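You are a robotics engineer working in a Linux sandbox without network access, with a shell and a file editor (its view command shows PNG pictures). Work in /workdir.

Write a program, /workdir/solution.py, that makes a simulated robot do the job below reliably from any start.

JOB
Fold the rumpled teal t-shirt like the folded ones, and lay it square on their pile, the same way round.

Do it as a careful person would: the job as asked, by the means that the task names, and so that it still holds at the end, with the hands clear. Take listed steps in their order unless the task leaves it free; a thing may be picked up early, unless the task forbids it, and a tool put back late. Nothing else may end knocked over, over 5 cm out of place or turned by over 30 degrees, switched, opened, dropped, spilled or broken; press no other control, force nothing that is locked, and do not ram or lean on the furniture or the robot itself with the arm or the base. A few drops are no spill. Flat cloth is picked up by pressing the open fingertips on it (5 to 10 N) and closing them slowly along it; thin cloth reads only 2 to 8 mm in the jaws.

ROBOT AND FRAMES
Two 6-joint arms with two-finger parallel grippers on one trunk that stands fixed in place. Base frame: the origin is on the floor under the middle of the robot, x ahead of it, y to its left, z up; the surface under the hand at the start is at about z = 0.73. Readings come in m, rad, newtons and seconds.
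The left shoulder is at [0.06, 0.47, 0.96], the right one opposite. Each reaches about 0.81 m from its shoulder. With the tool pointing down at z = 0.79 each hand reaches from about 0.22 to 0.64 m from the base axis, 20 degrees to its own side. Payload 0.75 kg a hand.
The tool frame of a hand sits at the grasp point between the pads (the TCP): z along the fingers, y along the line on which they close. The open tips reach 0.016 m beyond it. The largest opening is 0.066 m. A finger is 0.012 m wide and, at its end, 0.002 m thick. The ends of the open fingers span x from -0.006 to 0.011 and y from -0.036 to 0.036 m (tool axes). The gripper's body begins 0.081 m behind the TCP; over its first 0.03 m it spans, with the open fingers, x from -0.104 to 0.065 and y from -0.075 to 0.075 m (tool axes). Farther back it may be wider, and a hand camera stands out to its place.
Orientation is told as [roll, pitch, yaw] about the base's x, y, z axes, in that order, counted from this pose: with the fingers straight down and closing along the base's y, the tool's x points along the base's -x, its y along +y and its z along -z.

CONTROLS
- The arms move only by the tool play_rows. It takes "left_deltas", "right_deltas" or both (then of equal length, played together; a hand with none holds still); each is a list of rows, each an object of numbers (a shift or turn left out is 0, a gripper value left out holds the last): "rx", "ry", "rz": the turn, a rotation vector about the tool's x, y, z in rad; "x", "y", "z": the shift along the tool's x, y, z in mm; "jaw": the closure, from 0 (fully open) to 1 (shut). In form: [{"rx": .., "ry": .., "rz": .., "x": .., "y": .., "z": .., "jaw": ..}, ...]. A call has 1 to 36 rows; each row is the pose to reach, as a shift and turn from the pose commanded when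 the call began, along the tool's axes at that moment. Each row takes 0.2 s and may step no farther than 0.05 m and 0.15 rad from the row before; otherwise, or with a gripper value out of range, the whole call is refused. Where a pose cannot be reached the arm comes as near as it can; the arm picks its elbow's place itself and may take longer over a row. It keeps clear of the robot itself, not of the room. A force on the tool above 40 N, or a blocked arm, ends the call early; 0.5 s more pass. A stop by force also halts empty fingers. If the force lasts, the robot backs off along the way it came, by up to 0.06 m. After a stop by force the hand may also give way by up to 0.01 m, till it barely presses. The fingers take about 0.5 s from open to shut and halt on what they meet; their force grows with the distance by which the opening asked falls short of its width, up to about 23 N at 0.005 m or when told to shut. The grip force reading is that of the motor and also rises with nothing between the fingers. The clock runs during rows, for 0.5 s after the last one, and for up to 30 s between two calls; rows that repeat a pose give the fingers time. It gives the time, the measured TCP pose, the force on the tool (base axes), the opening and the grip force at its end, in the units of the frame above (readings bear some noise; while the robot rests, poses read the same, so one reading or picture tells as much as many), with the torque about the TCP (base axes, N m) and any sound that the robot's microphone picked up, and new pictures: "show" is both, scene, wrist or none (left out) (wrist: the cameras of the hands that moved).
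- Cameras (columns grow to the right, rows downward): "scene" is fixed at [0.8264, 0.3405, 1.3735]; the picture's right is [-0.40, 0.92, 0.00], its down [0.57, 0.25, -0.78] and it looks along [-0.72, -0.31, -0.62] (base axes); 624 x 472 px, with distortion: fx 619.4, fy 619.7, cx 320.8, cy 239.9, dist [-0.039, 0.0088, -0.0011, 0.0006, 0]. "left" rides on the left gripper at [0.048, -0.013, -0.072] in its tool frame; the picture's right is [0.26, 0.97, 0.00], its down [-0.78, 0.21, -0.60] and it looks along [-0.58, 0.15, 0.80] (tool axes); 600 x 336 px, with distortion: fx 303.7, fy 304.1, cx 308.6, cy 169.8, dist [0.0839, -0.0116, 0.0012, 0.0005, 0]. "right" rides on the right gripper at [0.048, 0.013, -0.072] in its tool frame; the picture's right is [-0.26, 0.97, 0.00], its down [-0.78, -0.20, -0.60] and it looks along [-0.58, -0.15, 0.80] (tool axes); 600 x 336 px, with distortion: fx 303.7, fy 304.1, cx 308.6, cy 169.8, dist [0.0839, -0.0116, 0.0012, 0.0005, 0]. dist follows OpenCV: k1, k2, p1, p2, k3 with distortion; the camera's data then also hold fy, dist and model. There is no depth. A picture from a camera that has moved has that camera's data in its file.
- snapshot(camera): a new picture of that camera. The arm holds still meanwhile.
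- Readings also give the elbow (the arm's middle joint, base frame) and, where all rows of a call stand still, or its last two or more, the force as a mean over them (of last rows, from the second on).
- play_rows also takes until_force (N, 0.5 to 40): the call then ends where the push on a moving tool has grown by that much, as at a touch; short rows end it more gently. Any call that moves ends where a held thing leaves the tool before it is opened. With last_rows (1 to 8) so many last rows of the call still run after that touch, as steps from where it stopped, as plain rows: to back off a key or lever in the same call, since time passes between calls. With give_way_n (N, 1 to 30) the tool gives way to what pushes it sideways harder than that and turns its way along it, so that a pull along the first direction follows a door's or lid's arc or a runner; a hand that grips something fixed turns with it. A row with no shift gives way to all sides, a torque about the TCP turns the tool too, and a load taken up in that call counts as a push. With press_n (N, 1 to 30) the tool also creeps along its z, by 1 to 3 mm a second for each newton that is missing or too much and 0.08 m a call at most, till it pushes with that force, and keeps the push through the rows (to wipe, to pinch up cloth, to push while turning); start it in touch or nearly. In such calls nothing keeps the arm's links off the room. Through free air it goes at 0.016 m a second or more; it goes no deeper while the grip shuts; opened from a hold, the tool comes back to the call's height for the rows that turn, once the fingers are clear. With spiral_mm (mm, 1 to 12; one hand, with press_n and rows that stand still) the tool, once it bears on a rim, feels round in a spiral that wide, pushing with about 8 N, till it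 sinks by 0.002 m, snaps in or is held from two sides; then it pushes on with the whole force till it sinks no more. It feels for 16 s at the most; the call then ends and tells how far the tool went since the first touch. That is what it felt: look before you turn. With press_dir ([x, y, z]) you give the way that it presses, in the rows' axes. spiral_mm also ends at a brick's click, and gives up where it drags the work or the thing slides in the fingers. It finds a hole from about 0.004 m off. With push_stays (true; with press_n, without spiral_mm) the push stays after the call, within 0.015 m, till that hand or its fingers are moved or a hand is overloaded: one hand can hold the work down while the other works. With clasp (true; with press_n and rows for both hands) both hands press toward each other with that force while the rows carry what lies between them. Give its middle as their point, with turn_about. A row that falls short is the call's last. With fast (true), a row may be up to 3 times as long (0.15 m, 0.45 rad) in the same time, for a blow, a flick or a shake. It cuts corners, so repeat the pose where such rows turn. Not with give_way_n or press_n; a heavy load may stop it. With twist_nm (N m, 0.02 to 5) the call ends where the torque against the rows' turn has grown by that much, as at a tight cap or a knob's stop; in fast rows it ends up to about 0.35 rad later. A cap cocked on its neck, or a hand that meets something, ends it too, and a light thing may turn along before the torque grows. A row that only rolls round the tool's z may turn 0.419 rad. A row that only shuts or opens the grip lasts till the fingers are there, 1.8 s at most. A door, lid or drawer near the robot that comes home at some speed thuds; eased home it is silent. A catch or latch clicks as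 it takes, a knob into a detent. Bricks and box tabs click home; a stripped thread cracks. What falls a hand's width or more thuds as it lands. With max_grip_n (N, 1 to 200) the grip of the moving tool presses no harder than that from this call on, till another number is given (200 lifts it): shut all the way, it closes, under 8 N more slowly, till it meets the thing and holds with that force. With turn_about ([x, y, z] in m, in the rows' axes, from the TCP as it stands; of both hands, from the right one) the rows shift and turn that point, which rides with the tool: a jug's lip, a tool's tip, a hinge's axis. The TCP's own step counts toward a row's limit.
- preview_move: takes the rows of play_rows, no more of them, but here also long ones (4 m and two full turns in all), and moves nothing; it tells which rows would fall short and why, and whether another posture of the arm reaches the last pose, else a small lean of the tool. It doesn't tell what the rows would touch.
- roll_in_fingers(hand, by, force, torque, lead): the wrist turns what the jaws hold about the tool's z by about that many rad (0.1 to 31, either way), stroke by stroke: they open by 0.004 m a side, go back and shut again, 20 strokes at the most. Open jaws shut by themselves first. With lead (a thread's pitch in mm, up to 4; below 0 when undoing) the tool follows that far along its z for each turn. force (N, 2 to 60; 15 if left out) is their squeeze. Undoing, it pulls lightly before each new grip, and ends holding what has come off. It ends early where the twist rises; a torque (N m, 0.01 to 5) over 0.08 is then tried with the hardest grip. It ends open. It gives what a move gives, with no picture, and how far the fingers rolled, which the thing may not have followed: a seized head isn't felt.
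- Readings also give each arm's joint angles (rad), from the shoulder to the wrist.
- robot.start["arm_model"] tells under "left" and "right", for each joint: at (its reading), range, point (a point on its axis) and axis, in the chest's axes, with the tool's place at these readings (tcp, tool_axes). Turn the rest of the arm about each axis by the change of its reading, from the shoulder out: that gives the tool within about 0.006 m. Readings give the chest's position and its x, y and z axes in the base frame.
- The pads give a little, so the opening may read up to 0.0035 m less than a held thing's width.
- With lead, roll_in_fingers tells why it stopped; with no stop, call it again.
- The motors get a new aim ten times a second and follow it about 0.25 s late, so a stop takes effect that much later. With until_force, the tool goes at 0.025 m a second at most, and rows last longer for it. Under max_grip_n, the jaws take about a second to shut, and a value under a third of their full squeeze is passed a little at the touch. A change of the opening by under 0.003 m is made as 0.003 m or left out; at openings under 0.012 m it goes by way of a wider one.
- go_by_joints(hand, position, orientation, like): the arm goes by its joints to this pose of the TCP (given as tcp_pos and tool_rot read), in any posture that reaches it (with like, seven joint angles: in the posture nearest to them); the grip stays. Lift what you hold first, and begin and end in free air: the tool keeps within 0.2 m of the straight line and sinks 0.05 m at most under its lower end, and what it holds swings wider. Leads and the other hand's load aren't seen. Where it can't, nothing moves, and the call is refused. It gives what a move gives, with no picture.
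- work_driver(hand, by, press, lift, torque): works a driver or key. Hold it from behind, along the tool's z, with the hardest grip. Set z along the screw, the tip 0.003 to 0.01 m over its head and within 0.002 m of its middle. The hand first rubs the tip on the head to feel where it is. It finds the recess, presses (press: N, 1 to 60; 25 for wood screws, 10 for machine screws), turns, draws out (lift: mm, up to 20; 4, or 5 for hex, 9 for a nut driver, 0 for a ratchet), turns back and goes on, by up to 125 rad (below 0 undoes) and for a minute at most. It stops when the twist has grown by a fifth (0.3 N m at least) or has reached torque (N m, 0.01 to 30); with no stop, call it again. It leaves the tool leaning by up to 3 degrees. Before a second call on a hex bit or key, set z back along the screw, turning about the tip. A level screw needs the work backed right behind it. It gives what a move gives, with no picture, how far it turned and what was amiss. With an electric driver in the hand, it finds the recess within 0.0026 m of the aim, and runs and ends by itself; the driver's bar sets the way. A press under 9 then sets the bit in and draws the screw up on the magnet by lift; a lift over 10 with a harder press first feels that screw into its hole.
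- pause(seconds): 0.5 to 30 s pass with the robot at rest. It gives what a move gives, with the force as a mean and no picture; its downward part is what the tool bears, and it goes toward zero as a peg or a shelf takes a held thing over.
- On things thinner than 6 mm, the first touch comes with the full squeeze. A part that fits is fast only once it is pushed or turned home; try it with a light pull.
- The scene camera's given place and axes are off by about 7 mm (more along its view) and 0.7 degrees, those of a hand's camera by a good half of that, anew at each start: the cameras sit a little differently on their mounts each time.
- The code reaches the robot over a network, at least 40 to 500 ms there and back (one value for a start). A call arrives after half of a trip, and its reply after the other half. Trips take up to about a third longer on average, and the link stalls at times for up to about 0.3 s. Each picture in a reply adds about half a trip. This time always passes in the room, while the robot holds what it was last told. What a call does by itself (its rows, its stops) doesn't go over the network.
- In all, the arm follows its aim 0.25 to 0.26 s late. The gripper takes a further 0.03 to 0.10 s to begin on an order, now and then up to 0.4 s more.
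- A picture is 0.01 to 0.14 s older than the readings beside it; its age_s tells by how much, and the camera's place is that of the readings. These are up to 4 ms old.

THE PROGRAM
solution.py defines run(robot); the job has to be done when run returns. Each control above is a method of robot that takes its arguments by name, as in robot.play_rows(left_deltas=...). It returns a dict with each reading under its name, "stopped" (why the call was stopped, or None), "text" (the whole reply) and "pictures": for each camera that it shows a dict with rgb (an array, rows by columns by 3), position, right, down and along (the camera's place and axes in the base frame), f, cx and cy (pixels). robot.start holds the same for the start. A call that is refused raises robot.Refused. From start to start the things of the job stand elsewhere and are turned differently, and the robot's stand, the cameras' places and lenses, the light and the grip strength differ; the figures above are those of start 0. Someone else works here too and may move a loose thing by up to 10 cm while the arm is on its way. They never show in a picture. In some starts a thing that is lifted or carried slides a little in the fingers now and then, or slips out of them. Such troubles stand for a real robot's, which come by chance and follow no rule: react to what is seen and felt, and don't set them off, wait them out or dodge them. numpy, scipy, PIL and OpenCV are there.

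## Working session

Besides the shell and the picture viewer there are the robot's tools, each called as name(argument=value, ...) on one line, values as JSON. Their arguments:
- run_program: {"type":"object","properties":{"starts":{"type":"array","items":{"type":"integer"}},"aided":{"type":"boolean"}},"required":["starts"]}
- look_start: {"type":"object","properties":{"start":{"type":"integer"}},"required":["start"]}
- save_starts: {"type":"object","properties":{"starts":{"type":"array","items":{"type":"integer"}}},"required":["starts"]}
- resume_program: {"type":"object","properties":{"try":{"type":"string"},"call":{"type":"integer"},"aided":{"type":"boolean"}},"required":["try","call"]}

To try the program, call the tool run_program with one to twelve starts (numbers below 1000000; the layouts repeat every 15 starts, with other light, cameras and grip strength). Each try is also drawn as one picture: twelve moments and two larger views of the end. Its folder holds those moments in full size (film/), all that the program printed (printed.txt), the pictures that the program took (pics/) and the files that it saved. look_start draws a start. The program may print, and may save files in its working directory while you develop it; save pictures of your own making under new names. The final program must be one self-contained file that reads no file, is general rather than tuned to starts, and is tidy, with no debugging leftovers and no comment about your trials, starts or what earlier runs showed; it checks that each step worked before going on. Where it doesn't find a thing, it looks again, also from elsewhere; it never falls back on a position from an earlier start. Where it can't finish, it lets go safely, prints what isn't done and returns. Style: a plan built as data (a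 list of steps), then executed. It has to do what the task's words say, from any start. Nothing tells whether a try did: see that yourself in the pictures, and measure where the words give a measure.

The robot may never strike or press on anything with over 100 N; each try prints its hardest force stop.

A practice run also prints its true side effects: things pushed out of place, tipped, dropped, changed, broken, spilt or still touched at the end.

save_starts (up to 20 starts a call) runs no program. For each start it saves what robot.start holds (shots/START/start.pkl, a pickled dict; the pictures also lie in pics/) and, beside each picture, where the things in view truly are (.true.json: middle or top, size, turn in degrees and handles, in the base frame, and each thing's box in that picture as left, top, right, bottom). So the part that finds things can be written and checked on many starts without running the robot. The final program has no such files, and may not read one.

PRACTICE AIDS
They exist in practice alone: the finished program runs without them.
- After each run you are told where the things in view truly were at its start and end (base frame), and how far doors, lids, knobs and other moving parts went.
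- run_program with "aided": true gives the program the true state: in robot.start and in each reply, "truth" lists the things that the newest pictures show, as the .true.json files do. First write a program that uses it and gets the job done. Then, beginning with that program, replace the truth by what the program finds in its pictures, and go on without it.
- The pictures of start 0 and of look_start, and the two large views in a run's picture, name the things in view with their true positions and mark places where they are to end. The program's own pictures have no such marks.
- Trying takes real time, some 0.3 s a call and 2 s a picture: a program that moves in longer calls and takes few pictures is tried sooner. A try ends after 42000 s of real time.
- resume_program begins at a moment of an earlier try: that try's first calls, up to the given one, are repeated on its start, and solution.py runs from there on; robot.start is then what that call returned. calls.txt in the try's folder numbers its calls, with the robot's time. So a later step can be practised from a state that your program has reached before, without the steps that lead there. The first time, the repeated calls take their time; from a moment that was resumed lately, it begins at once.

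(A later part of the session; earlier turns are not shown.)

```bash
cd /workdir; sed -n 341,670p src/p5_job.py; cat dev/e1.py
```

```text
        if slipped:
            raise Setback("the shirt slipped out")

    def perform(self, move, grip, **manner):
        self.pinch(move, grip)
        self.carry(move, **manner)

    def pinch_effort(self, first, second, leans=ROUGH):
        return np.min([effort(self.arms, [hold], leans) for hold in pinches(first, second)], 0)

    def takes(self, first, second, leans=FINE):
        """The ways of pinching two points that are not much harder than the easiest."""
        holds = pinches(first, second)
        efforts = [effort(self.arms, [hold], leans) for hold in holds]
        return [hold for hold, own in zip(holds, efforts) if own < min(efforts) + 4]

    # -------------------------------------------------------- steps with the shirt

    def fetch(self):
        """Drag the shirt to where both hands can take it: by one end if it can be, and not twice by the same spot."""
        if not (self.on_pile or self.is_pile_home()):
            return self.return_pile()
        places = ROOM_GRID.points[::6, ::6][self.room()[::6, ::6] > 0.05]
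        tips, floor = ([self.pile.middle] * 2, self.pile.top) if self.on_pile else (self.cloth.tips(0.024), TABLE_Z)
        moves = []
        for arm in self.arms:
            for spot in tips + [self.cloth.nearest(flat(arm.shoulder) + 0.3)] * (not self.on_pile):
                other = max(tips, key=lambda tip: abs(tip - spot))
                apart = np.abs(other - places)
                costs = (self.pinch_effort(places, places + unit(other - places) * np.clip(apart, 0.3, SHAKE.span))
                         + excess((0.38 - apart) / 0.03) + 5 * np.abs(places - spot))
                best = np.argmin(costs + excess((np.abs(places - flat(arm.shoulder)) - 0.64) / 0.02))
                holds = [Hold(spot + share * (places[best] - spot), z, unit(places[best] - spot))
                         for share, z in ((0, floor), (0.1, floor + 0.08), (0.5, floor + 0.12), (1, TABLE_Z + 0.025))]
                drawback = min(costs[best], 20) + 12 * (spot not in tips) + 12 * sum(abs(spot - old) < 0.02 for old in self.fetched)
                moves.append(plan_move([arm], holds[:2], holds[2:], LOOSE)._replace(drawback=drawback))
        move = cheapest(moves)
        self.fetched.append(move.holds[0].middle)
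        self.perform(move, TIP_GRIP)

    def string_out(self):
        """Hang the shirt by one end and lay it out in a line, then by the end that hung lowest."""
        def afterwards(place):
            return self.pinch_effort(place(0.02), place(0.46))

        held = self.cloth.middle
        for again in (False, True):
            if again:
                self.look()
            tip = max(self.cloth.tips(0.018), key=lambda tip: abs(tip - held))
            arm = min(self.arms, key=lambda arm: abs(tip - flat(arm.shoulder)))
            move = cheapest(plan_drape([arm], self.room(), Hold(tip, TABLE_Z, 1j), STRING, trail, afterwards, LOOSE) for trail in (1, -1))
            self.perform(move, TIP_GRIP)
            held = move.holds[-1].middle
        self.widest = LONGEST_SPAN

    def shake_out(self):
        """Lift the shirt by its two furthest tips, pull it taut and lay it down again."""
        def afterwards(place):
            return self.pinch_effort(place(0.25 + 0.145j), place(0.25 - 0.145j))

        tips = self.cloth.tips(0.024)
        drape = SHAKE._replace(span=max(abs(tips[0] - tips[1]), 0.28))
        move = cheapest(plan_drape(self.arms, self.room(), pinch, drape, 1, afterwards, LOOSE) for pinch in self.takes(*tips, LOOSE))
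        self.perform(move, TIP_GRIP, spread=self.widest - drape.span)

    def lay_flat(self):
        """Lift the shirt by the corners of its hem and lay it down with the print on top."""
        def afterwards(place):
            return self.pinch_effort(place(0.2 + 0.145j), place(0.2 - 0.145j))

        way, emblem = unit(self.hem[-1] - self.hem[0]), self.cloth.emblem
        first, last = self.hem[0] + way * (0.014 + 1j * HEM_INSET), self.hem[-1] + way * (-0.014 + 1j * HEM_INSET)
        face_up = emblem is not None and ((emblem - first) / way).imag > 0.18 and self.cloth.reach(emblem, 1j * way) > 0.08
        move = cheapest(plan_drape(self.arms, self.room(), pinch, FLATTEN, np.sign((pinch.line / way).real) * (-1 if face_up else 1),
                                   afterwards) for pinch in self.takes(first, last))
        self.perform(move, HEM_GRIP, fling=FLING)

    def halve(self):
        """Lift the shirt across its middle and lay it down on its lower half, clear of the pile's way."""
        def afterwards(place):
            return self.onward(place, *self.stations).min(-1)

        front = self.front
        sides = (front.place(front.length - self.length + 1j * side * (front.half_width(side) - 0.014)) for side in (1, -1))
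        self.perform(cheapest(plan_drape(self.arms, self.room(), pinch, HALVE._replace(span=pinch.span + FOLD_STRETCH),
                                         np.sign((1j * front.way / pinch.line).real), afterwards)
                              for pinch in self.takes(*sides)), SIDE_GRIP)

    def stack_holds(self, pile, side, hand, span, ahead=0.0):
        """The holds with which a halved shirt, taken by the fold line of one side, is laid on a pile.

        `hand` is 1 if the left hand has the collar's end, else -1. The shirt is laid so far to that side
        that the other fold line comes to lie where it can be pinched.
        """
        middle = pile.middle + pile.collar * (ahead + 1j * side * (self.width / 2 + STACK_LEAVE))
        line = hand * pile.collar * np.exp(1j * side * STACK_SKEW)
        return drape_holds(STACK._replace(span=span + FOLD_STRETCH), middle, line, side * hand, pile.top)

    def tuck_holds(self, pile, side, hand, span, ahead=0.0):
        """The holds with which the side that hangs over a pile's edge is folded under."""
        middle = pile.middle + pile.collar * (ahead + 1j * side * (self.width / 2 + TUCK_LEAVE))
        return drape_holds(TUCK._replace(span=span + FOLD_STRETCH), middle, hand * pile.collar, side * hand, pile.top)

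    def key_holds(self, pile):
        """The first and last holds of both folds onto a pile, for each first side and hand that may be used."""
        return {(side, hand): self.tuck_holds(pile, -side, hand, FOLD_SPAN)[::-3] + self.stack_holds(pile, side, hand, FOLD_SPAN)[::3]
                for side in (1, -1) for hand in (1, -1)}

    def stack_efforts(self, pile):
        return {key: effort(self.arms, holds, ALOFT, pile) for key, holds in self.key_holds(pile).items()}

    def onward(self, place, goals, costs):
        """How hard it is to draw the pile to each goal and fold a halved shirt onto it there.

        `place` gives the points of one or more such shirts on the table, `costs` are the goals' stack_efforts.
        """
        way, efforts = place(1) - place(0), []
        for (side, hand), cost in costs.items():
            pinch = Hold(place(0.1 + 1j * side * self.fold_line), TABLE_Z, hand * way, FOLD_SPAN)
            efforts.append(np.add.outer(effort(self.arms, [pinch], WRY), cost)
                           + 0.5 * swing_between(np.asarray(pinch.line)[..., None], hand * goals.collar) ** 2)
        outline = np.array([place(point) for point in HALF_OUTLINE])[..., None]
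        clearance = reduce(np.minimum, (beyond(board, point) for board in self.lane(goals) for point in outline))
        return np.min(efforts, 0) + crush(clearance) + 12 * slide_length(self.pile, goals, self.rim_side)

    def stack_move(self):
        pile, half, moves = self.pile, self.half, []
        for side in [-self.loose] if self.on_pile else (1, -1):
            if self.on_pile:
                ends = self.cloth.fold_ends(pile.collar, side, END_INSET)
                middle, way, floor = self.cloth.emblem + pile.collar * (NECK_TO_PRINT - self.length / 2), pile.collar, pile.top
            else:
                ends = half.cloth.ends(half.way, side * self.fold_line, END_INSET)
                middle, way, floor = half.place(half.length / 2), half.way, TABLE_Z
            for hand, pinch in zip((-1, 1), pinches(*ends, floor)):
                holds = self.stack_holds(pile, side, hand, pinch.span, ((pinch.middle - middle) / way).real + STACK_AHEAD)
                move = plan_move(self.arms, lifting(pinch, holds[0], STACK.clear), holds, pile=pile)
                afterwards = effort(self.arms, self.tuck_holds(pile, -side, hand, pinch.span)[::-1], ALOFT, pile)
                moves.append(move._replace(drawback=afterwards + crossing(pinch)))
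        return cheapest(moves)

    def stack(self):
        """Lift the halved shirt by one side's fold line and draw it onto the pile, so that this side folds under.

        A shirt that lies badly on the pile is lifted by the same fold again; the other side then falls open.
        """
        move = self.stack_move()
        self.slack = min(self.slack + self.tucked * SLACK / 3, SLACK)
        self.pinch(move, FOLD_GRIP if self.on_pile else STACK_GRIP)
        self.on_pile, self.tucked = True, False
        self.loose = -np.sign(((move.holds[-1].middle - self.pile.middle) / self.pile.collar).imag)
        self.carry(move)

    def tuck(self):
        """Lift the side that hangs over the pile's edge by its fold line and lay it down folded under.

        The fingertips keep off the pile's rounded edges, by which they would push its top shirt about.
        """
        pile, side, moves = self.pile, self.loose, []
        emblem = (self.cloth.emblem - pile.middle) / pile.collar
        offset = min(self.width / 2 + 0.003, self.width / 2 + TUCK_TAKE - side * emblem.imag)
        ends = (self.cloth.ends(pile.collar, side * offset, END_INSET) - pile.middle) / pile.collar
        ends = np.clip(ends.real, 0.026 - self.length / 2, self.length / 2 - 0.036) + 1j * ends.imag
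        ahead = ends.real.mean() + np.clip(self.length / 2 - NECK_TO_PRINT + 0.004 - emblem.real, -0.015, 0.015)
        for hand, pinch in zip((-1, 1), pinches(*pile.middle + pile.collar * ends, pile.top)):
            holds = self.tuck_holds(pile, side, hand, pinch.span, ahead)
            moves.append(plan_move(self.arms, lifting(pinch, holds[0], TUCK.clear), holds, pile=pile))
        move = cheapest(moves)
        self.pinch(move, TUCK_GRIP)
        self.tucked = True
        self.carry(move)

    # -------------------------------------------------------- steps with the pile

    @cached_property
    def rim_side(self):
        """The side of the pile that faces the middle of the table."""
        return np.sign(((ROOM_GRID.points[self.table > 0].mean() - self.home.middle) / self.home.collar).imag)

    @cached_property
    def rim_reach(self):
        return RimReach(self.arms)

    @cached_property
    def stations(self):
        """Places at which both hands can fold a shirt onto the pile, and their stack_efforts: for each way
        that the pile may be turned, those nearest to its home."""
        home, cells = self.home, ROOM_GRID.points[::5, ::5][self.table[::5, ::5] > self.home.length / 2 + 0.01]
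        goals = home._replace(middle=cells + np.zeros((len(SLANTS), 1)), collar=home.collar * np.exp(1j * SLANTS)[:, None] + 0 * cells)
        far = np.min([stretch(self.arms, holds) for holds in self.key_holds(goals).values()], 0)
        rows = np.arange(len(SLANTS))[:, None]
        goals = some(goals, (np.argsort(excess(far - 4) + np.abs(cells - home.middle))[:, :60] + rows * len(cells)).ravel())
        costs = self.stack_efforts(goals._replace(middle=goals.middle + 0.01 * unit(home.middle - goals.middle)))
        merits = np.min(list(costs.values()), 0) + 150 * np.abs(goals.middle - home.middle)
        best = (np.argsort(merits.reshape(-1, 60))[:, :20] + rows * 60).ravel()
        return some(goals, best), {key: cost[best] for key, cost in costs.items()}

    def lane(self, goal):
        """The places that the board passes as it takes the pile to a goal."""
        board, goal = self.board, carried(self.board, self.pile, goal)
        return [goal._replace(middle=goal.middle + share * (board.middle - goal.middle),
                              collar=goal.collar * (board.collar / goal.collar) ** share) for share in (0, 0.2, 0.4, 0.7)]

    def next_slide(self, goal, gain=0.0, cloth=()):
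        """The slide that takes the board on toward a goal, keeping it on the table and off these points of cloth,
        and the hand's move for it; None if the board is close enough."""
        def hindrance(boards, points):
            clearance = reduce(np.minimum, (beyond(boards, point) for point in cloth), np.inf)
            nearest = boards.middle.real - (np.abs(boards.collar.real) * BOARD_LENGTH + np.abs(boards.collar.imag) * BOARD_WIDTH) / 2
            return (excess((brink - ROOM_GRID.sample(self.table, boards.middle)) / 0.01) + crush(clearance)
                    + excess((STAND_FRONT + 0.055 - nearest) / 0.01)
                    + excess((0.02 - ROOM_GRID.sample(self.table, points)) / 0.02).sum(0)
                    + sum(4 * np.exp(-np.abs((points[0] - first) / 0.03) ** 2 - np.abs((points[1] - last) / 0.1) ** 2)
                          for first, last in self.shunned))

        brink, options = min(0.11, ROOM_GRID.sample(self.table, self.board_home.middle)), []
        for slide in islice(iter(partial(first_slide, self.rim_reach, self.board, goal, gain, self.rim_side, hindrance), None), 5):
            options.append((slide, cheapest(poking(arm, slide) for arm in self.arms)))
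            if options[-1][1].effort < SLIDE_EFFORT:
                break
            self.shunned.append(slide.points)
        return min(options, key=lambda option: option[1].effort, default=None)

    def next_draw(self):
        """The slide toward the best station for the halved shirt; None if the pile lies about as well already."""
        goals, costs = self.stations
        efforts = self.onward(self.half.place, goals, costs)
        gain = self.onward(self.half.place, self.pile, self.stack_efforts(self.pile)).min() - efforts.min()
        goal = carried(self.board, self.pile, some(goals, efforts.argmin()))
        return self.next_slide(goal, gain / 2, self.cloth.outline[::8]) if gain > 2 else None

    def next_return(self):
        """The slide toward home; if the shirts have shifted on the board, each makes up for half of that."""
        home, under = self.board_home, carried(self.board, self.pile, self.home)
        goal = home._replace(middle=(home.middle + under.middle) / 2, collar=unit(home.collar + under.collar))
        return self.next_slide(goal, cloth=self.cloth.outline[::8] if self.cloth.area and not self.on_pile else ())

    def slide(self, slide, move):
        """Press a fingertip down and take the board along; a slide that hardly moves it is shunned from then on."""
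        body, start, touch, (above, first, last, away) = self.body, self.board, slide.touch, move.poses
        arm, aside = next(iter(first)), at(-0.015 * slide.inwards[0], 0.0)
        self.travel(above, 0.0)
        if (body.move(Way(shifted(first, aside + 0.012 * UP), rows=10), Way(shifted(first, 0.5 * aside + 0.008 * UP)))
                or not arm.settle() or body.move(Way(shifted(first, 0.005 * UP)), Way(first))):
            self.shunned.append(slide.points)
            raise Setback("the hand cannot get at the board")
        self.pile_moved = True
        body.move(Way(first, rows=8), Way(last, rows=int(abs(slide.points[1] - slide.points[0]) / touch.step) + 1),
                  press_n=touch.force, press_dir=(-arm.command.axes[2]).tolist())
        rest = {arm: arm.pose()}
        away = shifted(rest, away[arm].position - last[arm].position)
        body.move(Way(shifted(away, -0.09 * UP)), Way(shifted(away, 0.03 * UP)), Way(away, rows=2))
        arm.stay()
        self.measure_pile(slide.board.middle)
        if slide_length(start, self.board, self.rim_side) < 0.25 * slide_length(start, slide.board, self.rim_side):
            self.shunned.append(slide.points)

    def move_pile(self, next_slide):
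        self.measure_pile(self.pile.middle)
        for slide in islice(iter(next_slide, None), MOST_SLIDES):
            self.slide(*slide)

    def draw_pile(self):
        self.move_pile(self.next_draw)

    def return_pile(self):
        self.loose = 0
        self.move_pile(self.next_return)


# ---------------------------------------------------------------- the plan

# A step is skipped when its result, or that of a later one, shows. It is given up for an earlier one after so many tries.
Step = namedtuple("Step", "name act done tries")

PLAN = [
    Step("bring the shirt within reach of both hands", Job.fetch, Job.is_at_hand, np.inf),
    Step("string it out if shaking did not help", Job.string_out, Job.is_at_hand, 3),
    Step("shake it out until its hem shows", Job.shake_out, Job.shows_hem, 1),
    Step("lay it flat and face up", Job.lay_flat, Job.lies_face_up, 3),
    Step("fold it in half", Job.halve, Job.is_halved, 2),
    Step("draw the pile within reach of both hands", Job.draw_pile, Job.is_ready_to_stack, 4),
    Step("lay it on the pile with one side folded under", Job.stack, Job.is_half_stacked, 3),
    Step("fold the other side under", Job.tuck, Job.is_stacked, 3),
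    Step("slide the pile back to its place", Job.return_pile, Job.is_done, np.inf),
]
MOST_STEPS = 28


def execute(job, plan):
    """Look, then take the step after the furthest one whose result shows; returns the steps that are left."""
    left, tries = plan, np.zeros(len(plan))
    for _ in range(MOST_STEPS):
        number = 0
        try:
            job.look()
            ready = [0] + [k + 1 for k, step in enumerate(plan) if step.done(job)]
            left = plan[ready[-1]:]
            if not left:
                break
            number = max((k for k in ready if tries[k] < plan[k].tries), default=0)
            print(plan[number].name)
            plan[number].act(job)
            tries[number] += 1
            tries[number + 1:] = 0
        except (Setback, job.body.robot.Refused) as setback:
            print(f"  setback: {setback}")
            tries[number] += np.inf if isinstance(setback, OutOfReach) else 0.5
            job.withdraw()
    return left


def run(robot):
    job = Job(robot)
    left = execute(job, PLAN)
    try:
        if left and job.pile_moved and not job.is_pile_home():
            job.return_pile()
        job.travel({arm: posture(arm, *OVERVIEWS[-1]) for arm in job.arms}, JAW_SPAN)
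    except (Setback, robot.Refused) as setback:
        print(f"  setback: {setback}")
        job.withdraw()
    print("Not done: " + "; ".join(step.name for step in left) if left else "Done: the shirt lies folded on the pile.")
def pat(job, point, z, opening):
    line = 1j * job.pile.collar
    moves = [plan_move([arm], [Hold(point, z, way)], [Hold(point, z + 0.09, way)], LOOSE, job.pile) for arm in job.arms for way in (line, 1j * line)]
    move = cheapest(moves); note(f'    pat {move.effort:.1f}')
    if move.effort > 20: return
    poses = move.poses[0]
    job.travel(shifted(poses, 0.14 * UP), opening)
    job.body.move(Way(shifted(poses, 0.055 * UP), rows=4))
    [arm.settle() for arm in poses]
    job.body.move(Way(poses, rows=5), Way(poses, rows=3))
    arm, = poses; note('    at', round(arm.pose().position[2] + FINGERTIP * arm.pose().axes[2, 2], 3), job.body.reply[arm.name + '_ft_force'])
    job.body.move(Way(shifted(poses, 0.04 * UP), rows=4), Way(shifted(poses, 0.14 * UP)))
def EXTRA():
    inner = Job.return_pile; done = []
    def outer(job):
        if job.package and not done:
            done.append(1); note('PAT'); p = job.package
            for point in corners_of(p._replace(width=p.width - 0.06, length=p.length - 0.05))[2:]:
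                pat(job, point, job.pile.top + 0.006, 0.03 if START % 2 else 0.012)
            job.look()
        return inner(job)
    Job.return_pile = outer
    global PLAN
    PLAN = [s._replace(act=outer) if s.name == 'return_pile' else s for s in PLAN]
```

```bash
cd /workdir; cat src/p1_arm.py
```

```text
"""Fold the teal t-shirt like the ones on the pile and lay it square on top of them.

The arms are first calibrated against the grain of the table. The shirt is shaken out, laid flat by
its hem and halved; its sides are folded under as it is laid on the pile. That takes both hands, so
the pile is drawn within their reach on its board and slid back afterwards. After every step the
robot looks at the shirt and goes on from the furthest step of PLAN whose result it sees.

Points on the table are complex numbers x + iy in the base frame; a direction is one of length 1.
"""
from collections import namedtuple
from functools import cached_property, partial, reduce
from itertools import islice

import cv2
import numpy as np
from scipy.ndimage import map_coordinates
from scipy.spatial.transform import Rotation

TABLE_Z = 0.73
UP = np.array([0.0, 0.0, 1.0])


class Setback(Exception):
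    """A step did not work out."""


class OutOfReach(Setback):
    """A step cannot be done where the shirt lies now."""


# ---------------------------------------------------------------- geometry

def at(point, z):
    point = np.asarray(point)
    return np.stack(np.broadcast_arrays(point.real, point.imag, z), -1).astype(float)


def flat(position):
    return position[..., 0] + 1j * position[..., 1]


def unit(vector):
    return vector / (np.abs(vector) + 1e-12)


def turn(vector):
    return Rotation.from_rotvec(vector).as_matrix()


def turn_between(first, second):
    """The rotation vector, in the axes of `first`, that leads to `second`."""
    return Rotation.from_matrix(first.T @ second).as_rotvec()


def excess(value):
    return np.maximum(value, 0.0) ** 2


FINGERS_DOWN = np.diag([-1.0, 1.0, -1.0])


def tool_axes(yaw, pitch=0.0, roll=0.0):
    """The hand's camera faces `yaw`; the fingers lean ahead by `pitch` and to the left by `roll`."""
    angles = np.stack(np.broadcast_arrays(yaw, -np.asarray(pitch), roll), -1)
    matrices = Rotation.from_euler("ZYX", angles.reshape(-1, 3)).as_matrix()
    return matrices.reshape(angles.shape[:-1] + (3, 3)) @ FINGERS_DOWN


# ---------------------------------------------------------------- arms

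ELBOW = np.array([0.0596, 0.0, 0.3])
UPPER_ARM, ELBOW_OFFSET = np.linalg.norm(ELBOW), np.arctan2(ELBOW[0], ELBOW[2])
FOREARM, HAND, FINGERTIP, JAW_SPAN = 0.3, 0.2, 0.016, 0.066
WRIST_REACH, FULL_STRETCH = 0.58, 0.598
STAND_FRONT, STAND_TOP = 0.175, 0.85
GRIPPER_BODY = np.array([(x, side * y, z) for side in (1, -1) for x, y, z in (
    (0.068, 0.03, -0.081), (0.03, 0.075, -0.081), (-0.03, 0.075, -0.081), (-0.104, 0.03, -0.081),
    (-0.118, 0.02, -0.12), (0.07, 0.02, -0.12), (0.0, 0.055, -0.04), (0.0, 0.04, -HAND))])
# Expected size of an arm's errors: joint offsets, shift and tilt of its base, shift and turn of its camera.
ERROR_SIZES = np.array([0.01, 0.01, 0.012, 0.04, 0.04, 0.07] + [0.004, 0.004, 0.012, 0.004, 0.004]
                       + [0.004] * 3 + [0.007] * 3)
ARM_ERRORS = 11

Pose = namedtuple("Pose", "position axes")


class Wall(namedtuple("Wall", "point outward")):
    """An edge of the table beyond which other furniture may stand."""

    def beyond(self, points):
        return ((points - self.point) / self.outward).real


def gripper_body(position, axes):
    return position[..., None, :] + GRIPPER_BODY @ np.swapaxes(axes, -1, -2)


class Arm:
    """Kinematics of one arm, and the difference between where it reads and where it truly is."""

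    def __init__(self, name, side):
        self.name, self.side = name, side
        self.shoulder = np.array([0.06, 0.47 * side, 0.96])
        self.errors = np.zeros(len(ERROR_SIZES))
        self.opening, self.walls = JAW_SPAN, []
        self.read = self.angles = self.width = self.command = self.goal = self.trim = self.fingers = None

    def take_reading(self, reply):
        axes = Rotation.from_euler("xyz", reply[f"{self.name}_tool_rot"]).as_matrix() @ FINGERS_DOWN
        self.read = Pose(np.array(reply[f"{self.name}_tcp_pos"]), axes)
        self.angles = np.delete(reply[f"{self.name}_joint angles"], 2)
        self.angles[[0, 3, 5]] *= -self.side
        self.width = reply[f"{self.name}_gripper_width"]

    def stay(self):
        """Take the place where the hand has come to rest as the one commanded."""
        self.command, self.goal, self.trim = self.read, self.pose(), np.zeros(3)

    def settle(self):
        """From now on make up for how far the hand rests from its goal; False if that is too far."""
        miss = self.goal.position - self.pose().position
        close = np.linalg.norm(miss) < 0.035
        self.trim = self.trim + close * miss
        return close

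    def links(self, angles):
        """A point on each joint's axis, that axis, and the pose of the tool."""
        position, axes, points, hinges = self.shoulder, np.eye(3), [], []
        for angle, hinge, link in zip(angles, np.eye(3)[[2, 1, 1, 2, 1, 2]],
                                      (0 * UP, ELBOW, FOREARM * UP, 0 * UP, 0 * UP, HAND * UP)):
            points.append(position)
            hinges.append(axes @ hinge)
            axes = axes @ turn(angle * hinge)
            position = position + axes @ link
        return np.array(points), np.array(hinges), Pose(position, axes)

    def solve(self, position, axes):
        """Joint angles for any number of poses, and the distance of the wrist from the shoulder."""
        wrist = position - HAND * axes[..., 2] - self.shoulder
        distance = np.linalg.norm(wrist, axis=-1)
        swing = np.angle(flat(wrist))
        bend = np.arccos(np.clip((distance ** 2 - UPPER_ARM ** 2 - FOREARM ** 2) / (2 * UPPER_ARM * FOREARM), -1, 1))
        lean = np.arctan2(np.abs(flat(wrist)), wrist[..., 2]) - np.angle(UPPER_ARM + FOREARM * np.exp(1j * bend))
        out = np.exp(1j * swing)
        forearm = np.stack([at(out * np.cos(lean + bend), -np.sin(lean + bend)), at(1j * out, 0.0),
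                            at(out * np.sin(lean + bend), np.cos(lean + bend))], -2)
        hand = forearm @ axes
        return np.stack([swing, lean - ELBOW_OFFSET, bend + ELBOW_OFFSET,
                         np.arctan2(hand[..., 1, 2], hand[..., 0, 2]), np.arccos(np.clip(hand[..., 2, 2], -1, 1)),
                         np.arctan2(hand[..., 2, 1], -hand[..., 2, 0])], -1), distance

    def strain(self, position, axes, floor=TABLE_Z, pile=None):
        """Grows from 0 as a pose nears the arm's limits or the gripper nears the floor, the pile, the stand or a wall."""
        angles, distance = self.solve(position, axes)
        body = gripper_body(position, axes)
        if pile:
            floor = np.where(beyond(pile, flat(body).T).T < 0.02, pile.top - 0.005, floor)
        off_stand = np.minimum(np.maximum(body[..., 0] - STAND_FRONT, body[..., 2] - STAND_TOP).min(-1),
                               np.maximum(position[..., 0] - STAND_FRONT - 0.01, position[..., 2] - STAND_TOP))
        berth = np.interp(body[..., 2], (0.97, 1.0, 1.15, 1.25), (0.065, 0.0, 0.0, -0.3))
        walls = sum(excess((berth + wall.beyond(flat(body))).max(-1) / 0.012) for wall in self.walls)
        return (walls + excess((distance - WRIST_REACH) / 0.015) + excess((np.abs(angles[..., 0]) - 1.6) / 0.2)
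                + excess((angles[..., 1] - 1.12) / 0.07)
                + excess((angles[..., 2] - 2.9) / 0.12) + excess((np.abs(angles[..., 3]) - 2.0) / 0.4)
                + excess((angles[..., 4] - 2.0) / 0.12) + excess((0.45 - angles[..., 4]) / 0.2)
                + excess((np.abs(angles[..., 5]) - 2.8) / 0.15)
                + excess((floor + 0.03 - body[..., 2]).max(-1) / 0.012) + excess((0.037 - off_stand) / 0.01))

    def error_slope(self, angles, point):
        """How each of the errors shifts and turns something that rides on the hand at this point."""
        points, hinges, tool = self.links(angles)
        eye, zero = np.eye(3), np.zeros((3, 3))
        tilt = np.cross(eye[:2], point - at(0.4, TABLE_Z)).T
        return np.block([[np.cross(hinges, point - points).T, eye, tilt, tool.axes, zero],
                         [hinges.T, zero, eye[:, :2], zero, tool.axes]])

    def corrected(self, pose, angles, sign):
        twist = sign * self.error_slope(angles, pose.position)[:, :ARM_ERRORS] @ self.errors[:ARM_ERRORS]
        return Pose(pose.position + twist[:3], turn(twist[3:]) @ pose.axes)

    def pose(self):
        """Where the tool truly is."""
        return self.corrected(self.read, self.angles, 1)

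    def aim(self, pose):
        """The pose to command so that the tool truly comes to this one, as far as the arm is long enough."""
        position, axes = self.corrected(pose, self.solve(*pose)[0], -1)
        wrist = position + self.trim - HAND * axes[:, 2] - self.shoulder
        return Pose(position + self.trim - wrist * max(1 - FULL_STRETCH / np.linalg.norm(wrist), 0.0), axes)


# ---------------------------------------------------------------- motion

ROW_SHIFT, ROW_TURN, ROWS_PER_CALL, FAST_PACE = 0.045, 0.135, 36, 3

# Where the hands go next ({arm: Pose}), how wide they open on the way, and in how many rows at least.
Way = namedtuple("Way", "poses opening rows", defaults=(None, 1))


def rows_needed(first, second):
    return max(np.linalg.norm(second.position - first.position) / ROW_SHIFT,
               np.linalg.norm(turn_between(first.axes, second.axes)) / ROW_TURN)


def straight(arm, start, end, share):
    return Pose(start.position + share * (end.position - start.position),
                start.axes @ turn(share * turn_between(start.axes, end.axes)))


def by_joints(arm, start, end, share):
    """Between two poses in free air; the hand does not dip on the way."""
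    first, last = arm.solve(*start)[0], arm.solve(*end)[0]
    position, axes = arm.links(first + share * (last - first))[2]
    lowest = min(start.position[2] + share * (end.position[2] - start.position[2]), 1.0)
    return Pose(position + max(lowest - position[2], 0.0) * UP, axes)


class Body:
    """Moves both arms through true poses and keeps their readings."""

    def __init__(self, robot):
        self.robot = robot
        self.arms = self.left, self.right = Arm("left", 1), Arm("right", -1)
        self.reply = robot.start
        for arm in self.arms:
            arm.take_reading(robot.start)
            arm.stay()

    def move(self, *ways, between=straight, show=None, **options):
        """Go through the ways; returns why the robot stopped early, or None."""
        arms = [arm for arm in self.arms if any(arm in way.poses for way in ways)]
        paths = {arm: [(arm.goal, arm.opening)] for arm in arms}
        pace = FAST_PACE if options.get("fast") else 1
        for way in ways:
            ends = {arm: (paths[arm][-1][0], way.poses.get(arm) or paths[arm][-1][0]) for arm in arms}
            samples = [[between(arm, *ends[arm], k / 8) for k in range(9)] for arm in arms]
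            count = max(way.rows, int(np.ceil(8 / pace * max(rows_needed(*pair) for poses in samples
                                                             for pair in zip(poses, poses[1:])))))
            for arm in arms:
                before = paths[arm][-1][1]
                after = way.opening if way.opening is not None and arm in way.poses else before
                paths[arm] += [(between(arm, *ends[arm], k / count), before + (after - before) * k / count)
                               for k in range(1, count + 1)]
        return self.play({arm: path[1:] for arm, path in paths.items()}, pace, show, **options)

    def play(self, paths, pace, show, **options):
        length = len(next(iter(paths.values())))
        for first in range(0, length, ROWS_PER_CALL):
            call = dict(options)
            if show and first + ROWS_PER_CALL >= length:
                call["show"] = show
            for arm, path in paths.items():
                call[f"{arm.name}_deltas"] = self.rows(arm, path[first:first + ROWS_PER_CALL], pace)
            self.reply = self.robot.play_rows(**call)
            for arm in self.arms:
                arm.take_reading(self.reply)
            short = [arm for arm in paths if any(key.startswith(f"{arm.name} hand out") for key in self.reply)]
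            behind = max(np.linalg.norm(arm.read.position - arm.command.position) for arm in paths) > 0.04
            stopped = self.reply["stopped"] or ("a hand fell short" if short and behind else None)
            for arm in paths if stopped else short:
                arm.stay()
            if stopped:
                return stopped
        return None

    @staticmethod
    def rows(arm, path, pace):
        origin, rows = arm.command, []
        for arm.goal, arm.opening in path:
            aim = arm.aim(arm.goal)
            arm.command = straight(arm, arm.command, aim, 1 / max(rows_needed(arm.command, aim) / (1.08 * pace), 1))
            numbers = [*1000 * origin.axes.T @ (arm.command.position - origin.position),
                       *turn_between(origin.axes, arm.command.axes), np.clip(1 - arm.opening / JAW_SPAN, 0, 1)]
            rows.append(dict(zip(("x", "y", "z", "rx", "ry", "rz", "jaw"), map(float, numbers))))
        return rows

    def views(self):
        """The hand cameras' pictures of the last reply."""
        pictures = self.reply.get("pictures") or {}
        return [View(arm, pictures[arm.name]) for arm in self.arms if arm.name in pictures]
```

```bash
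cd /workdir; cat src/p4_plan.py
```

```text
# ---------------------------------------------------------------- choosing poses

# Postures for looking, the same for both hands but mirrored: x, y, z, yaw, pitch, roll.
OVERVIEWS = [(0.48, 0.14, 1.15, 0.6, -0.6, -0.6), (0.4, 0.3, 1.2, 0.4, -0.4, -0.4), (0.28, 0.29, 1.2, 0.7, -0.7, -0.3)]
SURVEY = [(0.3, 0.27, 1.15, 1.8, -0.8, -0.5), (0.53, 0.24, 1.05, 1.8, -0.8, 0.5), (0.38, 0.15, 1.25, 0.8, -0.5, -0.6),
          *OVERVIEWS, (0.41, 0.13, 0.98, -0.5, -0.4, -0.6), (0.5, 0.2, 0.98, -1.0, -0.3, 0.5),
          (0.57, 0.25, 0.98, -2.3, -0.1, 0.4), (0.54, 0.13, 0.98, -2.7, -0.2, 0.3), (0.54, 0.29, 0.98, -2.6, 0.1, 0.0),
          (0.37, 0.13, 1.25, -2.7, -0.9, 0.5), (0.29, 0.22, 1.15, 2.4, -0.8, -0.6)]


def posture(arm, x, y, z, yaw, pitch, roll):
    return Pose(np.array([x, y * arm.side, z]), tool_axes(yaw * arm.side, pitch, roll * arm.side))


def vantage(sample, points, z, earlier):
    """A pose from which the camera of a sample view sees these points whole, sharply and from a new side."""
    arm, random = sample.arm, np.random.default_rng(len(earlier))
    yaw, pitch, roll, distance, across, down = random.uniform(
        (-np.pi, -1.0, -0.7, 0.25, -0.25, -0.25), (np.pi, 0.6, 0.7, 0.6, 0.25, 0.05), (30000, 6)).T
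    axes = tool_axes(yaw, pitch, roll)
    camera = axes @ sample.mount.axes
    sight = np.einsum("nij,nj->ni", camera, at(across + 1j * down, 1.0))
    origin = at(points.mean(), z) - distance[:, None] * sight
    position = origin - axes @ sample.mount.position
    free = np.pad(~arm.fingers[1:-1, 1:-1], 1).astype(np.uint8)
    margin = cv2.remap(cv2.distanceTransform(free, cv2.DIST_L2, 3),
                       sample.pixels_of((at(points, z) - origin[:, None]) @ camera), None, cv2.INTER_NEAREST)
    slant = flat(sight) / -sight[:, 2]
    cost = (arm.strain(position, axes, 0.88) + excess((0.97 - position[:, 2]) / 0.02) + excess((position[:, 0] - 0.72) / 0.03)
            + excess(-position[:, 1] * arm.side / 0.03) + excess((18 - margin) / 6).sum(1)
            + 5 * distance + np.abs(slant) ** 2 + 0.03 * ((arm.solve(position, axes)[0] - arm.angles) ** 2).sum(1))
    for view in earlier:
        ray = at(points.mean(), z) - view.camera().position
        cost += 4 * np.exp(-np.abs(slant - flat(ray) / -ray[2]) ** 2 / 0.4 ** 2)
    return Pose(position[cost.argmin()], axes[cost.argmin()])


# Fingertips with cloth between them: their middle and height, the line from the right hand to the left,
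# how far apart they are, and how far the fingers had best lean ahead, square to that line.
Hold = namedtuple("Hold", "middle z line span lean", defaults=(0.0, 0.0))


def tip_of(arm, hold):
    return at(hold.middle + arm.side * hold.line * hold.span / 2, hold.z)


def pinches(first, second, z=TABLE_Z):
    """The two ways of taking a pair of points, one with each hand."""
    return [Hold((first + second) / 2, z, sign * unit(first - second), np.abs(first - second)) for sign in (1, -1)]


class Leans:
    """Attitudes that a hand may take on a line of cloth, and how awkward it is to pinch in each.

    The fingers close across the line, and in the pinch their tips are level. `care` tells how much twisting
    the cloth matters, `stride` how far a joint may turn from one hold to the next.
    """

    def __init__(self, yaws, pitches, rolls, care, stride):
        self.care, self.stride = care, stride
        yaw, pitch, roll = (part.ravel() for part in np.meshgrid(yaws, pitches, rolls))
        self.axes = tool_axes(yaw, pitch, roll)
        self.ahead = np.arctan2(-self.axes[:, 1, 2], -self.axes[:, 2, 2])
        self.awkward = care * yaw ** 2 + pitch ** 2 + excess((np.abs(pitch) - 0.6) / 0.1)
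        self.pinching = np.flatnonzero(np.isclose(roll, 0) & (np.abs(pitch) < 0.8) & (care * yaw ** 2 < 2.5))


def fan(most, count):
    return np.linspace(-most, most, count)


ROUGH = Leans([0.0], fan(0.9, 13), fan(1.4, 9), 6, 3.0)
WRY = Leans(fan(0.6, 5), fan(0.75, 11), [0.0], 6, 3.0)
FINE = Leans(fan(0.9, 13), fan(0.9, 13), fan(1.5, 21), 6, 1.2)
LOOSE = Leans(fan(1.5, 13), fan(0.9, 13), fan(1.5, 11), 0.4, 1.5)
ALOFT = Leans(fan(0.3, 3), fan(0.75, 7), fan(1.2, 9), 6, 3.0)


def crowding(arm, hold, axes):
    """Grows from 0 as the gripper's body nears the plane halfway to the other hand."""
    span = np.asarray(hold.span)[..., None]
    inward = -arm.side * flat(gripper_body(-FINGERTIP * axes[..., 2], axes)) / np.asarray(hold.line)[..., None, None]
    return (span > 0) * excess((inward.real.max(-1) + 0.014 - span / 2) / 0.005)


def route(arm, holds, leans, pile):
    """How hard it is to pinch at the first hold and go through the others, and the hand's axes at each.

    The fields of the holds may be arrays, to weigh many moves at once.
    """
    totals, attitudes, pinching = [], [], leans.pinching
    twist = leans.care * (1 - leans.axes[pinching, 0] @ leans.axes[:, 0].T)
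    for facing in (1, -1):
        total, chosen, angles = 0, [], []
        for hold in holds:
            axes = ((tool_axes(np.angle(facing * hold.line)) @ FINGERS_DOWN)[..., None, :, :]
                    @ (leans.axes if chosen else leans.axes[pinching]))
            tip = tip_of(arm, hold)[..., None, :]
            cost = 3 * arm.strain(tip - FINGERTIP * axes[..., 2], axes, pile=pile) + 3 * crowding(arm, hold, axes)
            if chosen:
                cost = (cost + 0.25 * (facing * leans.ahead - np.asarray(hold.lean)[..., None]) ** 2)[..., None, :] + twist
                axes = np.take_along_axis(axes, cost.argmin(-1)[..., None, None], -3)
                total = total + cost.min(-1)
            else:
                total = cost + leans.awkward[pinching]
            chosen.append(axes)
            angles.append(arm.solve(tip - FINGERTIP * axes[..., 2], axes)[0])
        totals.append(total + 10 * excess(np.abs(np.diff(angles, axis=0)) - leans.stride).sum((0, -1)))
        attitudes.append(np.stack(chosen, -3))
    totals, attitudes = np.concatenate(totals, -1), np.concatenate(attitudes, -4)
    return totals.min(-1), np.take_along_axis(attitudes, totals.argmin(-1)[..., None, None, None, None], -4)[..., 0, :, :, :]


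def crossing(hold):
    """Grows from 0 as the hands cross over."""
    return excess((-hold.line.imag - 0.2) / 0.15)


def effort(arms, holds, leans=ROUGH, pile=None):
    """A rough measure of how hard these moves are."""
    return sum(route(arm, holds, leans, pile)[0] for arm in arms) + (len(arms) > 1) * crossing(holds[0])


def stretch(arms, holds):
    """A still rougher measure: it grows from 0 as the holds get too far from the shoulders."""
    return sum(excess((np.linalg.norm(tip_of(arm, hold) - arm.shoulder, axis=-1) - 0.72) / 0.03) for hold in holds for arm in arms)


def gap(poses):
    """The least distance between the middle lines of the two arms."""
    lines = []
    for arm, pose in poses.items():
        joints = arm.links(arm.solve(*pose)[0])[0]
        lines.append(np.r_[np.linspace(joints[2], joints[4], 7), np.linspace(joints[4], pose.position, 5)])
    return np.linalg.norm(lines[0][:, None] - lines[1], axis=-1).min() if len(lines) > 1 else np.inf


# How hard a move is, the poses of the hands at each hold, the number of the hold at which the cloth hangs before
# it is laid down, and what else speaks against the move.
Move = namedtuple("Move", "effort holds poses hang drawback", defaults=(0, 0.0))


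def cheapest(moves):
    return min(moves, key=lambda move: move.effort + move.drawback)


def plan_move(arms, lift, lay, leans=FINE, pile=None):
    holds = lift + lay
    cost, poses = 0, [{} for _ in holds]
    for arm in arms:
        own, attitudes = route(arm, holds, leans, pile)
        for hold, axes, stop in zip(holds, attitudes, poses):
            stop[arm] = Pose(tip_of(arm, hold) - FINGERTIP * axes[:, 2], axes)
        cost += own
    return Move(cost + sum(excess((0.135 - gap(stop)) / 0.01) for stop in poses), holds, poses, len(lift))


def swing_between(first, last):
    """The angle from one line of the hands to another, the way round that does not cross the arms."""
    return np.angle(last / 1j) - np.angle(first / 1j)


def lifting(pinch, hang, clear):
    """Holds that take the cloth from the pinch straight up by `clear` and then round to where it hangs."""
    swing = swing_between(pinch.line, hang.line)
    count = max(3, int(np.ceil(abs(swing) / 0.45)))
    return [pinch] + [Hold(pinch.middle + share * (hang.middle - pinch.middle),
                           pinch.z + max(np.sqrt(share) * (hang.z - pinch.z), clear), pinch.line * np.exp(1j * share * swing),
                           pinch.span + share * (hang.span - pinch.span), share * hang.lean)
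                      for share in np.arange(count) / count]


# How cloth is laid down by dragging it: the span of the hands; their way, as distance still to go and
# height; the outline that the cloth will have, as distance behind the hands + i * place along their line;
# and how far it is first lifted straight up.
Drape = namedtuple("Drape", "span way outline clear", defaults=(0.06,))


def drape_holds(drape, middle, line, trail, floor=TABLE_Z):
    return [Hold(middle - 1j * line * trail * behind, floor + height, line, drape.span, 0.5 * trail)
            for behind, height in drape.way]


def cramp(room, points):
    """Grows from 0 as cloth at these points nears the bounds of the room."""
    margin = ROOM_GRID.sample(room, points)
    return (excess((0.015 - margin) / 0.012) + 0.15 * excess(1 - margin / 0.06)).sum(0)


def plan_drape(arms, room, pinch, drape, trail, afterwards, leans=FINE):
    """The best move that takes the cloth at the pinch and lays it down again within the room.

    The cloth comes to lie ahead of the hands' line if `trail` is 1 and behind it if -1. `afterwards` tells how
    hard the next step would be, given a function that places points of the drape's outline on the table.
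    """
    middles = ROOM_GRID.points[::5, ::5][room[::5, ::5] > 0]
    middles, lines = (part.ravel() for part in np.meshgrid(middles, 1j * np.exp(1j * np.radians(np.arange(-96, 97, 8)))))

    def place(local, part=slice(None)):
        return middles[part] + lines[part] * (local.imag - 1j * trail * local.real)

    cost = cramp(room, place(drape.outline[:, None])) + 0.3 * swing_between(pinch.line, lines) ** 2
    far = stretch(arms, drape_holds(drape, middles, lines, trail))
    best = np.argsort(cost + far)[:4000]
    middles, lines, cost, far = middles[best], lines[best], cost[best], far[best]
    cost = cost + np.concatenate([afterwards(partial(place, part=slice(k, k + 500))) for k in range(0, len(cost), 500)])
    best = np.argsort(cost + far)[:500]
    middles, lines, cost = middles[best], lines[best], cost[best]
    holds = drape_holds(drape, middles, lines, trail)
    rough = cost + effort(arms, [holds[-1] if leans is LOOSE else pinch._replace(line=pinch.line + 0 * lines)] + holds,
                          ROUGH)
    moves = []
    for k in np.argsort(rough)[:8]:
        holds = drape_holds(drape, middles[k], lines[k], trail)
        moves.append(plan_move(arms, lifting(pinch, holds[0], drape.clear), holds, leans)._replace(drawback=cost[k]))
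    return cheapest(moves)


# The board is dragged outward by a fingertip on its rim, where a slip does no harm, and pushed inward by an edge.
# For each: how far beyond the edge and how high it is touched, the run-up, the downward force, the way per row, the
# bearings from straight inward, how well the board follows along the edge, and how readily it turns (see `strokes`).
Touch = namedtuple("Touch", "margin z run_up force step bearings follows turns")
PUSH_CONE = 0.5
DRAG = Touch(-0.014, BOARD_Z, 0.0, 12, 0.022, np.pi + fan(1.65, 25), 0.93, (28, 19))
PUSH = Touch(0.002, TABLE_Z, 0.011, 5, 0.011, fan(PUSH_CONE, 9), 0.7, (28, 28))
# How far from its corners the board is touched, and how far from its middle its friction acts.
CORNER_GAP, GYRATION = 0.025, 0.14
# A finger on the rim leans away from the shirts by at least this slope; tilted too far, its tip has no hold.
RIM_LEAN, MOST_TILT = 0.38, 0.68


def strokes(touch, outward):
    """Straight slides by one edge of the board, in the board's frame.

    For each: where the fingertip is set down and where it ends, the way to the shirts, how the board shifts and
    turns, and what speaks against it. A stroke across the edge turns the board the more, the nearer to a corner
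    it acts; a stroke along the edge turns it less.
    """
    depth, extent = (BOARD_WIDTH / 2, BOARD_LENGTH / 2) if outward.imag else (BOARD_LENGTH / 2, BOARD_WIDTH / 2)
    places, lengths, bearings = (part.ravel() for part in np.meshgrid(
        fan(extent - CORNER_GAP, 7), np.linspace(0.02, 0.16, 9), touch.bearings))
    spots, ways, frame = places + 1j * (depth + touch.margin), -1j * np.exp(1j * bearings), -1j * outward
    followed, slants = lengths * (touch.follows * ways.real + 1j * ways.imag), 1
    for _ in range(4):
        step = followed / slants / 4
        slants = slants * np.exp(1j * (touch.turns[0] * spots.real * step.imag - touch.turns[1] * spots.imag * step.real))
    glancing = (touch is PUSH) * excess((np.abs(bearings - np.angle(slants)) - PUSH_CONE) / 0.12)
    return np.array([frame * (spots - touch.run_up * ways), frame * (spots + (lengths + 0.012) * ways), -outward + 0 * spots,
                     frame * (spots * (1 - slants) + followed), slants, glancing])


def slide_length(board, goal, side):
    """About how far the board has to be slid, by the rim on one side, to come to a goal; turning it may take a detour."""
    slant = np.angle(goal.collar / board.collar)
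    shift = (goal.middle - board.middle) / (board.collar * np.exp(0.5j * slant))
    twist = GYRATION ** 2 * slant + side * shift.real * BOARD_WIDTH / 3
    return np.hypot(shift.real, np.maximum(np.abs(shift.imag), np.abs(twist) / (BOARD_LENGTH / 2 - CORNER_GAP)))


def rim_attitudes(inwards, count):
    """Attitudes for the shut fingers at the rim, the shirts lying toward `inwards`; how awkward each is, and the
    way up from there. The fingers had best turn their flat side to the shirts."""
    axes = tool_axes(*(part.ravel() for part in np.meshgrid(
        np.linspace(-np.pi, np.pi, 2 * count - 2, endpoint=False), fan(MOST_TILT, count), fan(MOST_TILT, count))))
    lean = (flat(axes[..., 2]) / inwards[:, None]).real.min(0) / -axes[:, 2, 2]
    axes = axes[(lean > RIM_LEAN) & (-axes[:, 2, 2] > np.cos(MOST_TILT))]
    return axes, 12 * (1 + axes[:, 2, 2]) + 6 * (flat(axes[..., 0]) / inwards[0]).real ** 2, 0.11 * UP - 0.06 * axes[..., 2]


class RimReach:
    """Maps of how hard it is for each hand to touch the rim, one for each way that the shirts may lie from there."""

    GRID, WAYS = Grid(0.17 - 0.65j, 0.9 + 0.25j, 0.03), 18

    def __init__(self, arms):
        self.maps = np.zeros((len(arms), self.WAYS + 1, *self.GRID.shape))
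        for k, inward in enumerate(np.exp(1j * np.linspace(-np.pi, np.pi, self.WAYS + 1))):
            axes, awkward, lift = rim_attitudes(np.array([inward]), 7)
            down = at(self.GRID.points, BOARD_Z)[..., None, :] - FINGERTIP * axes[..., 2]
            for own, arm in zip(self.maps, arms):
                own[k] = np.sqrt((3 * arm.strain(down, axes) + arm.strain(down + lift, axes) + awkward / 2).min(-1))

    def effort(self, points, inwards):
        """How hard it is for the better hand to go from one point of the rim to another."""
        index = (points - self.GRID.low) / self.GRID.cell
        where = np.broadcast_arrays((np.angle(inwards) / np.pi + 1) * self.WAYS / 2, index.real, index.imag)
        return np.min([(map_coordinates(own, where, order=1, mode="nearest") ** 2).sum(0) for own in self.maps], 0)


# Where the fingertip is set down and where it ends, the way to the shirts at each, how it touches, and where the board then lies.
Slide = namedtuple("Slide", "points inwards touch board")


def first_slide(reach, board, goal, gain, side, hindrance):
    """Search for the fewest straight slides that bring the board close to a goal.

    Returns the first of them, or None if the board is close enough. Getting there is worth at least `gain` slides.
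    `hindrance` tells what speaks against places of the board and of the fingertip.
    """
    def distance(boards):
        return (np.abs(boards.middle - goal.middle) / 0.012) ** 2 + (np.angle(boards.collar / goal.collar) / 0.13) ** 2

    def miss(boards):
        return distance(boards) * max(1, gain / (distance(board) + 0.5))

    drags = strokes(DRAG, 1j * side)
    downs, ups, inward, shifts, slants, glancing = np.hstack([drags] + [strokes(PUSH, edge) for edge in (1j * side, 1, -1)])
    # For each place that is reached: the board's middle and collar, the first stroke, the cost so far and that expected in all.
    waiting, visited = np.array([[board.middle, board.collar, -1, 0, 0]]), []
    best, slides = (miss(board) - 1, None), None
    for _ in range(40):
        cells = np.round(waiting[:, 0] / 0.025) + 100 * np.round(np.angle(waiting[:, 1]) / 0.1)
        fresh = np.setdiff1d(np.unique(cells, return_index=True)[1], np.flatnonzero(np.isin(cells, visited)))
        if not len(fresh):
            break
        visited.extend(cells[fresh[:30]])
        before, stroke = (part.ravel() for part in np.meshgrid(fresh[:30], np.arange(len(shifts))))
        middles, collars, firsts, costs, _ = waiting[before].T
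        ends = board._replace(middle=middles + collars * shifts[stroke], collar=collars * slants[stroke])
        points = middles + collars * np.array([downs[stroke], ups[stroke]])
        inwards = inward[stroke] * np.array([collars, ends.collar])
        to_go = slide_length(ends, goal, side)
        costs = (costs + glancing[stroke]).real + 0.5 + 4 * to_go + 0.4 * reach.effort(points, inwards) + hindrance(ends, points)
        slides, firsts = (slides, firsts.real.astype(int)) if slides else ((points, inwards, ends), stroke)
        totals = costs + miss(ends)
        if totals.min() < best[0]:
            best = (totals.min(), firsts[totals.argmin()])
        waiting = np.r_[waiting[fresh[30:]], np.c_[ends.middle, ends.collar, firsts, costs, costs + 12 * to_go][costs < 40]]
        waiting = waiting[np.argsort(waiting[:, 4].real)][:np.sum(waiting[:, 4].real < best[0])]
    (points, inwards, ends), first = slides, best[1]
    if first is None:
        return None
    return Slide(points[:, first], inwards[:, first], DRAG if first < drags.shape[1] else PUSH, some(ends, first))


def poking(arm, slide):
    """A move in one attitude: down with the shut fingers on the slide's first point, along to its last, and up again."""
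    axes, awkward, lift = rim_attitudes(slide.inwards, 19)
    ends = np.array([(-0.006, 0.0, FINGERTIP), (0.011, 0.0, FINGERTIP)]) @ np.swapaxes(axes, -1, -2)
    end = np.take_along_axis(ends, ends[..., 2].argmin(-1)[:, None, None], 1)[:, 0]
    way = at(np.linspace(*slide.points, 4), slide.touch.z)[:, None] - end
    pressed = way[[0, -1]] - 0.02 * UP
    way = np.r_[way[:1] + lift, way, way[-1:] + lift]
    angles = arm.solve(way, axes)[0]
    cost = (arm.strain(way, axes).sum(0) + arm.strain(pressed, axes, 0.0).sum(0) + awkward
            + 0.02 * ((angles[0] - arm.angles) ** 2).sum(1) + 10 * excess(np.abs(np.diff(angles, axis=0)) - 1).sum((0, 2)))
    best = cost.argmin()
    return Move(cost[best], slide.points, [{arm: Pose(position, axes[best])} for position in way[[0, 1, -2, -1], best]])
```

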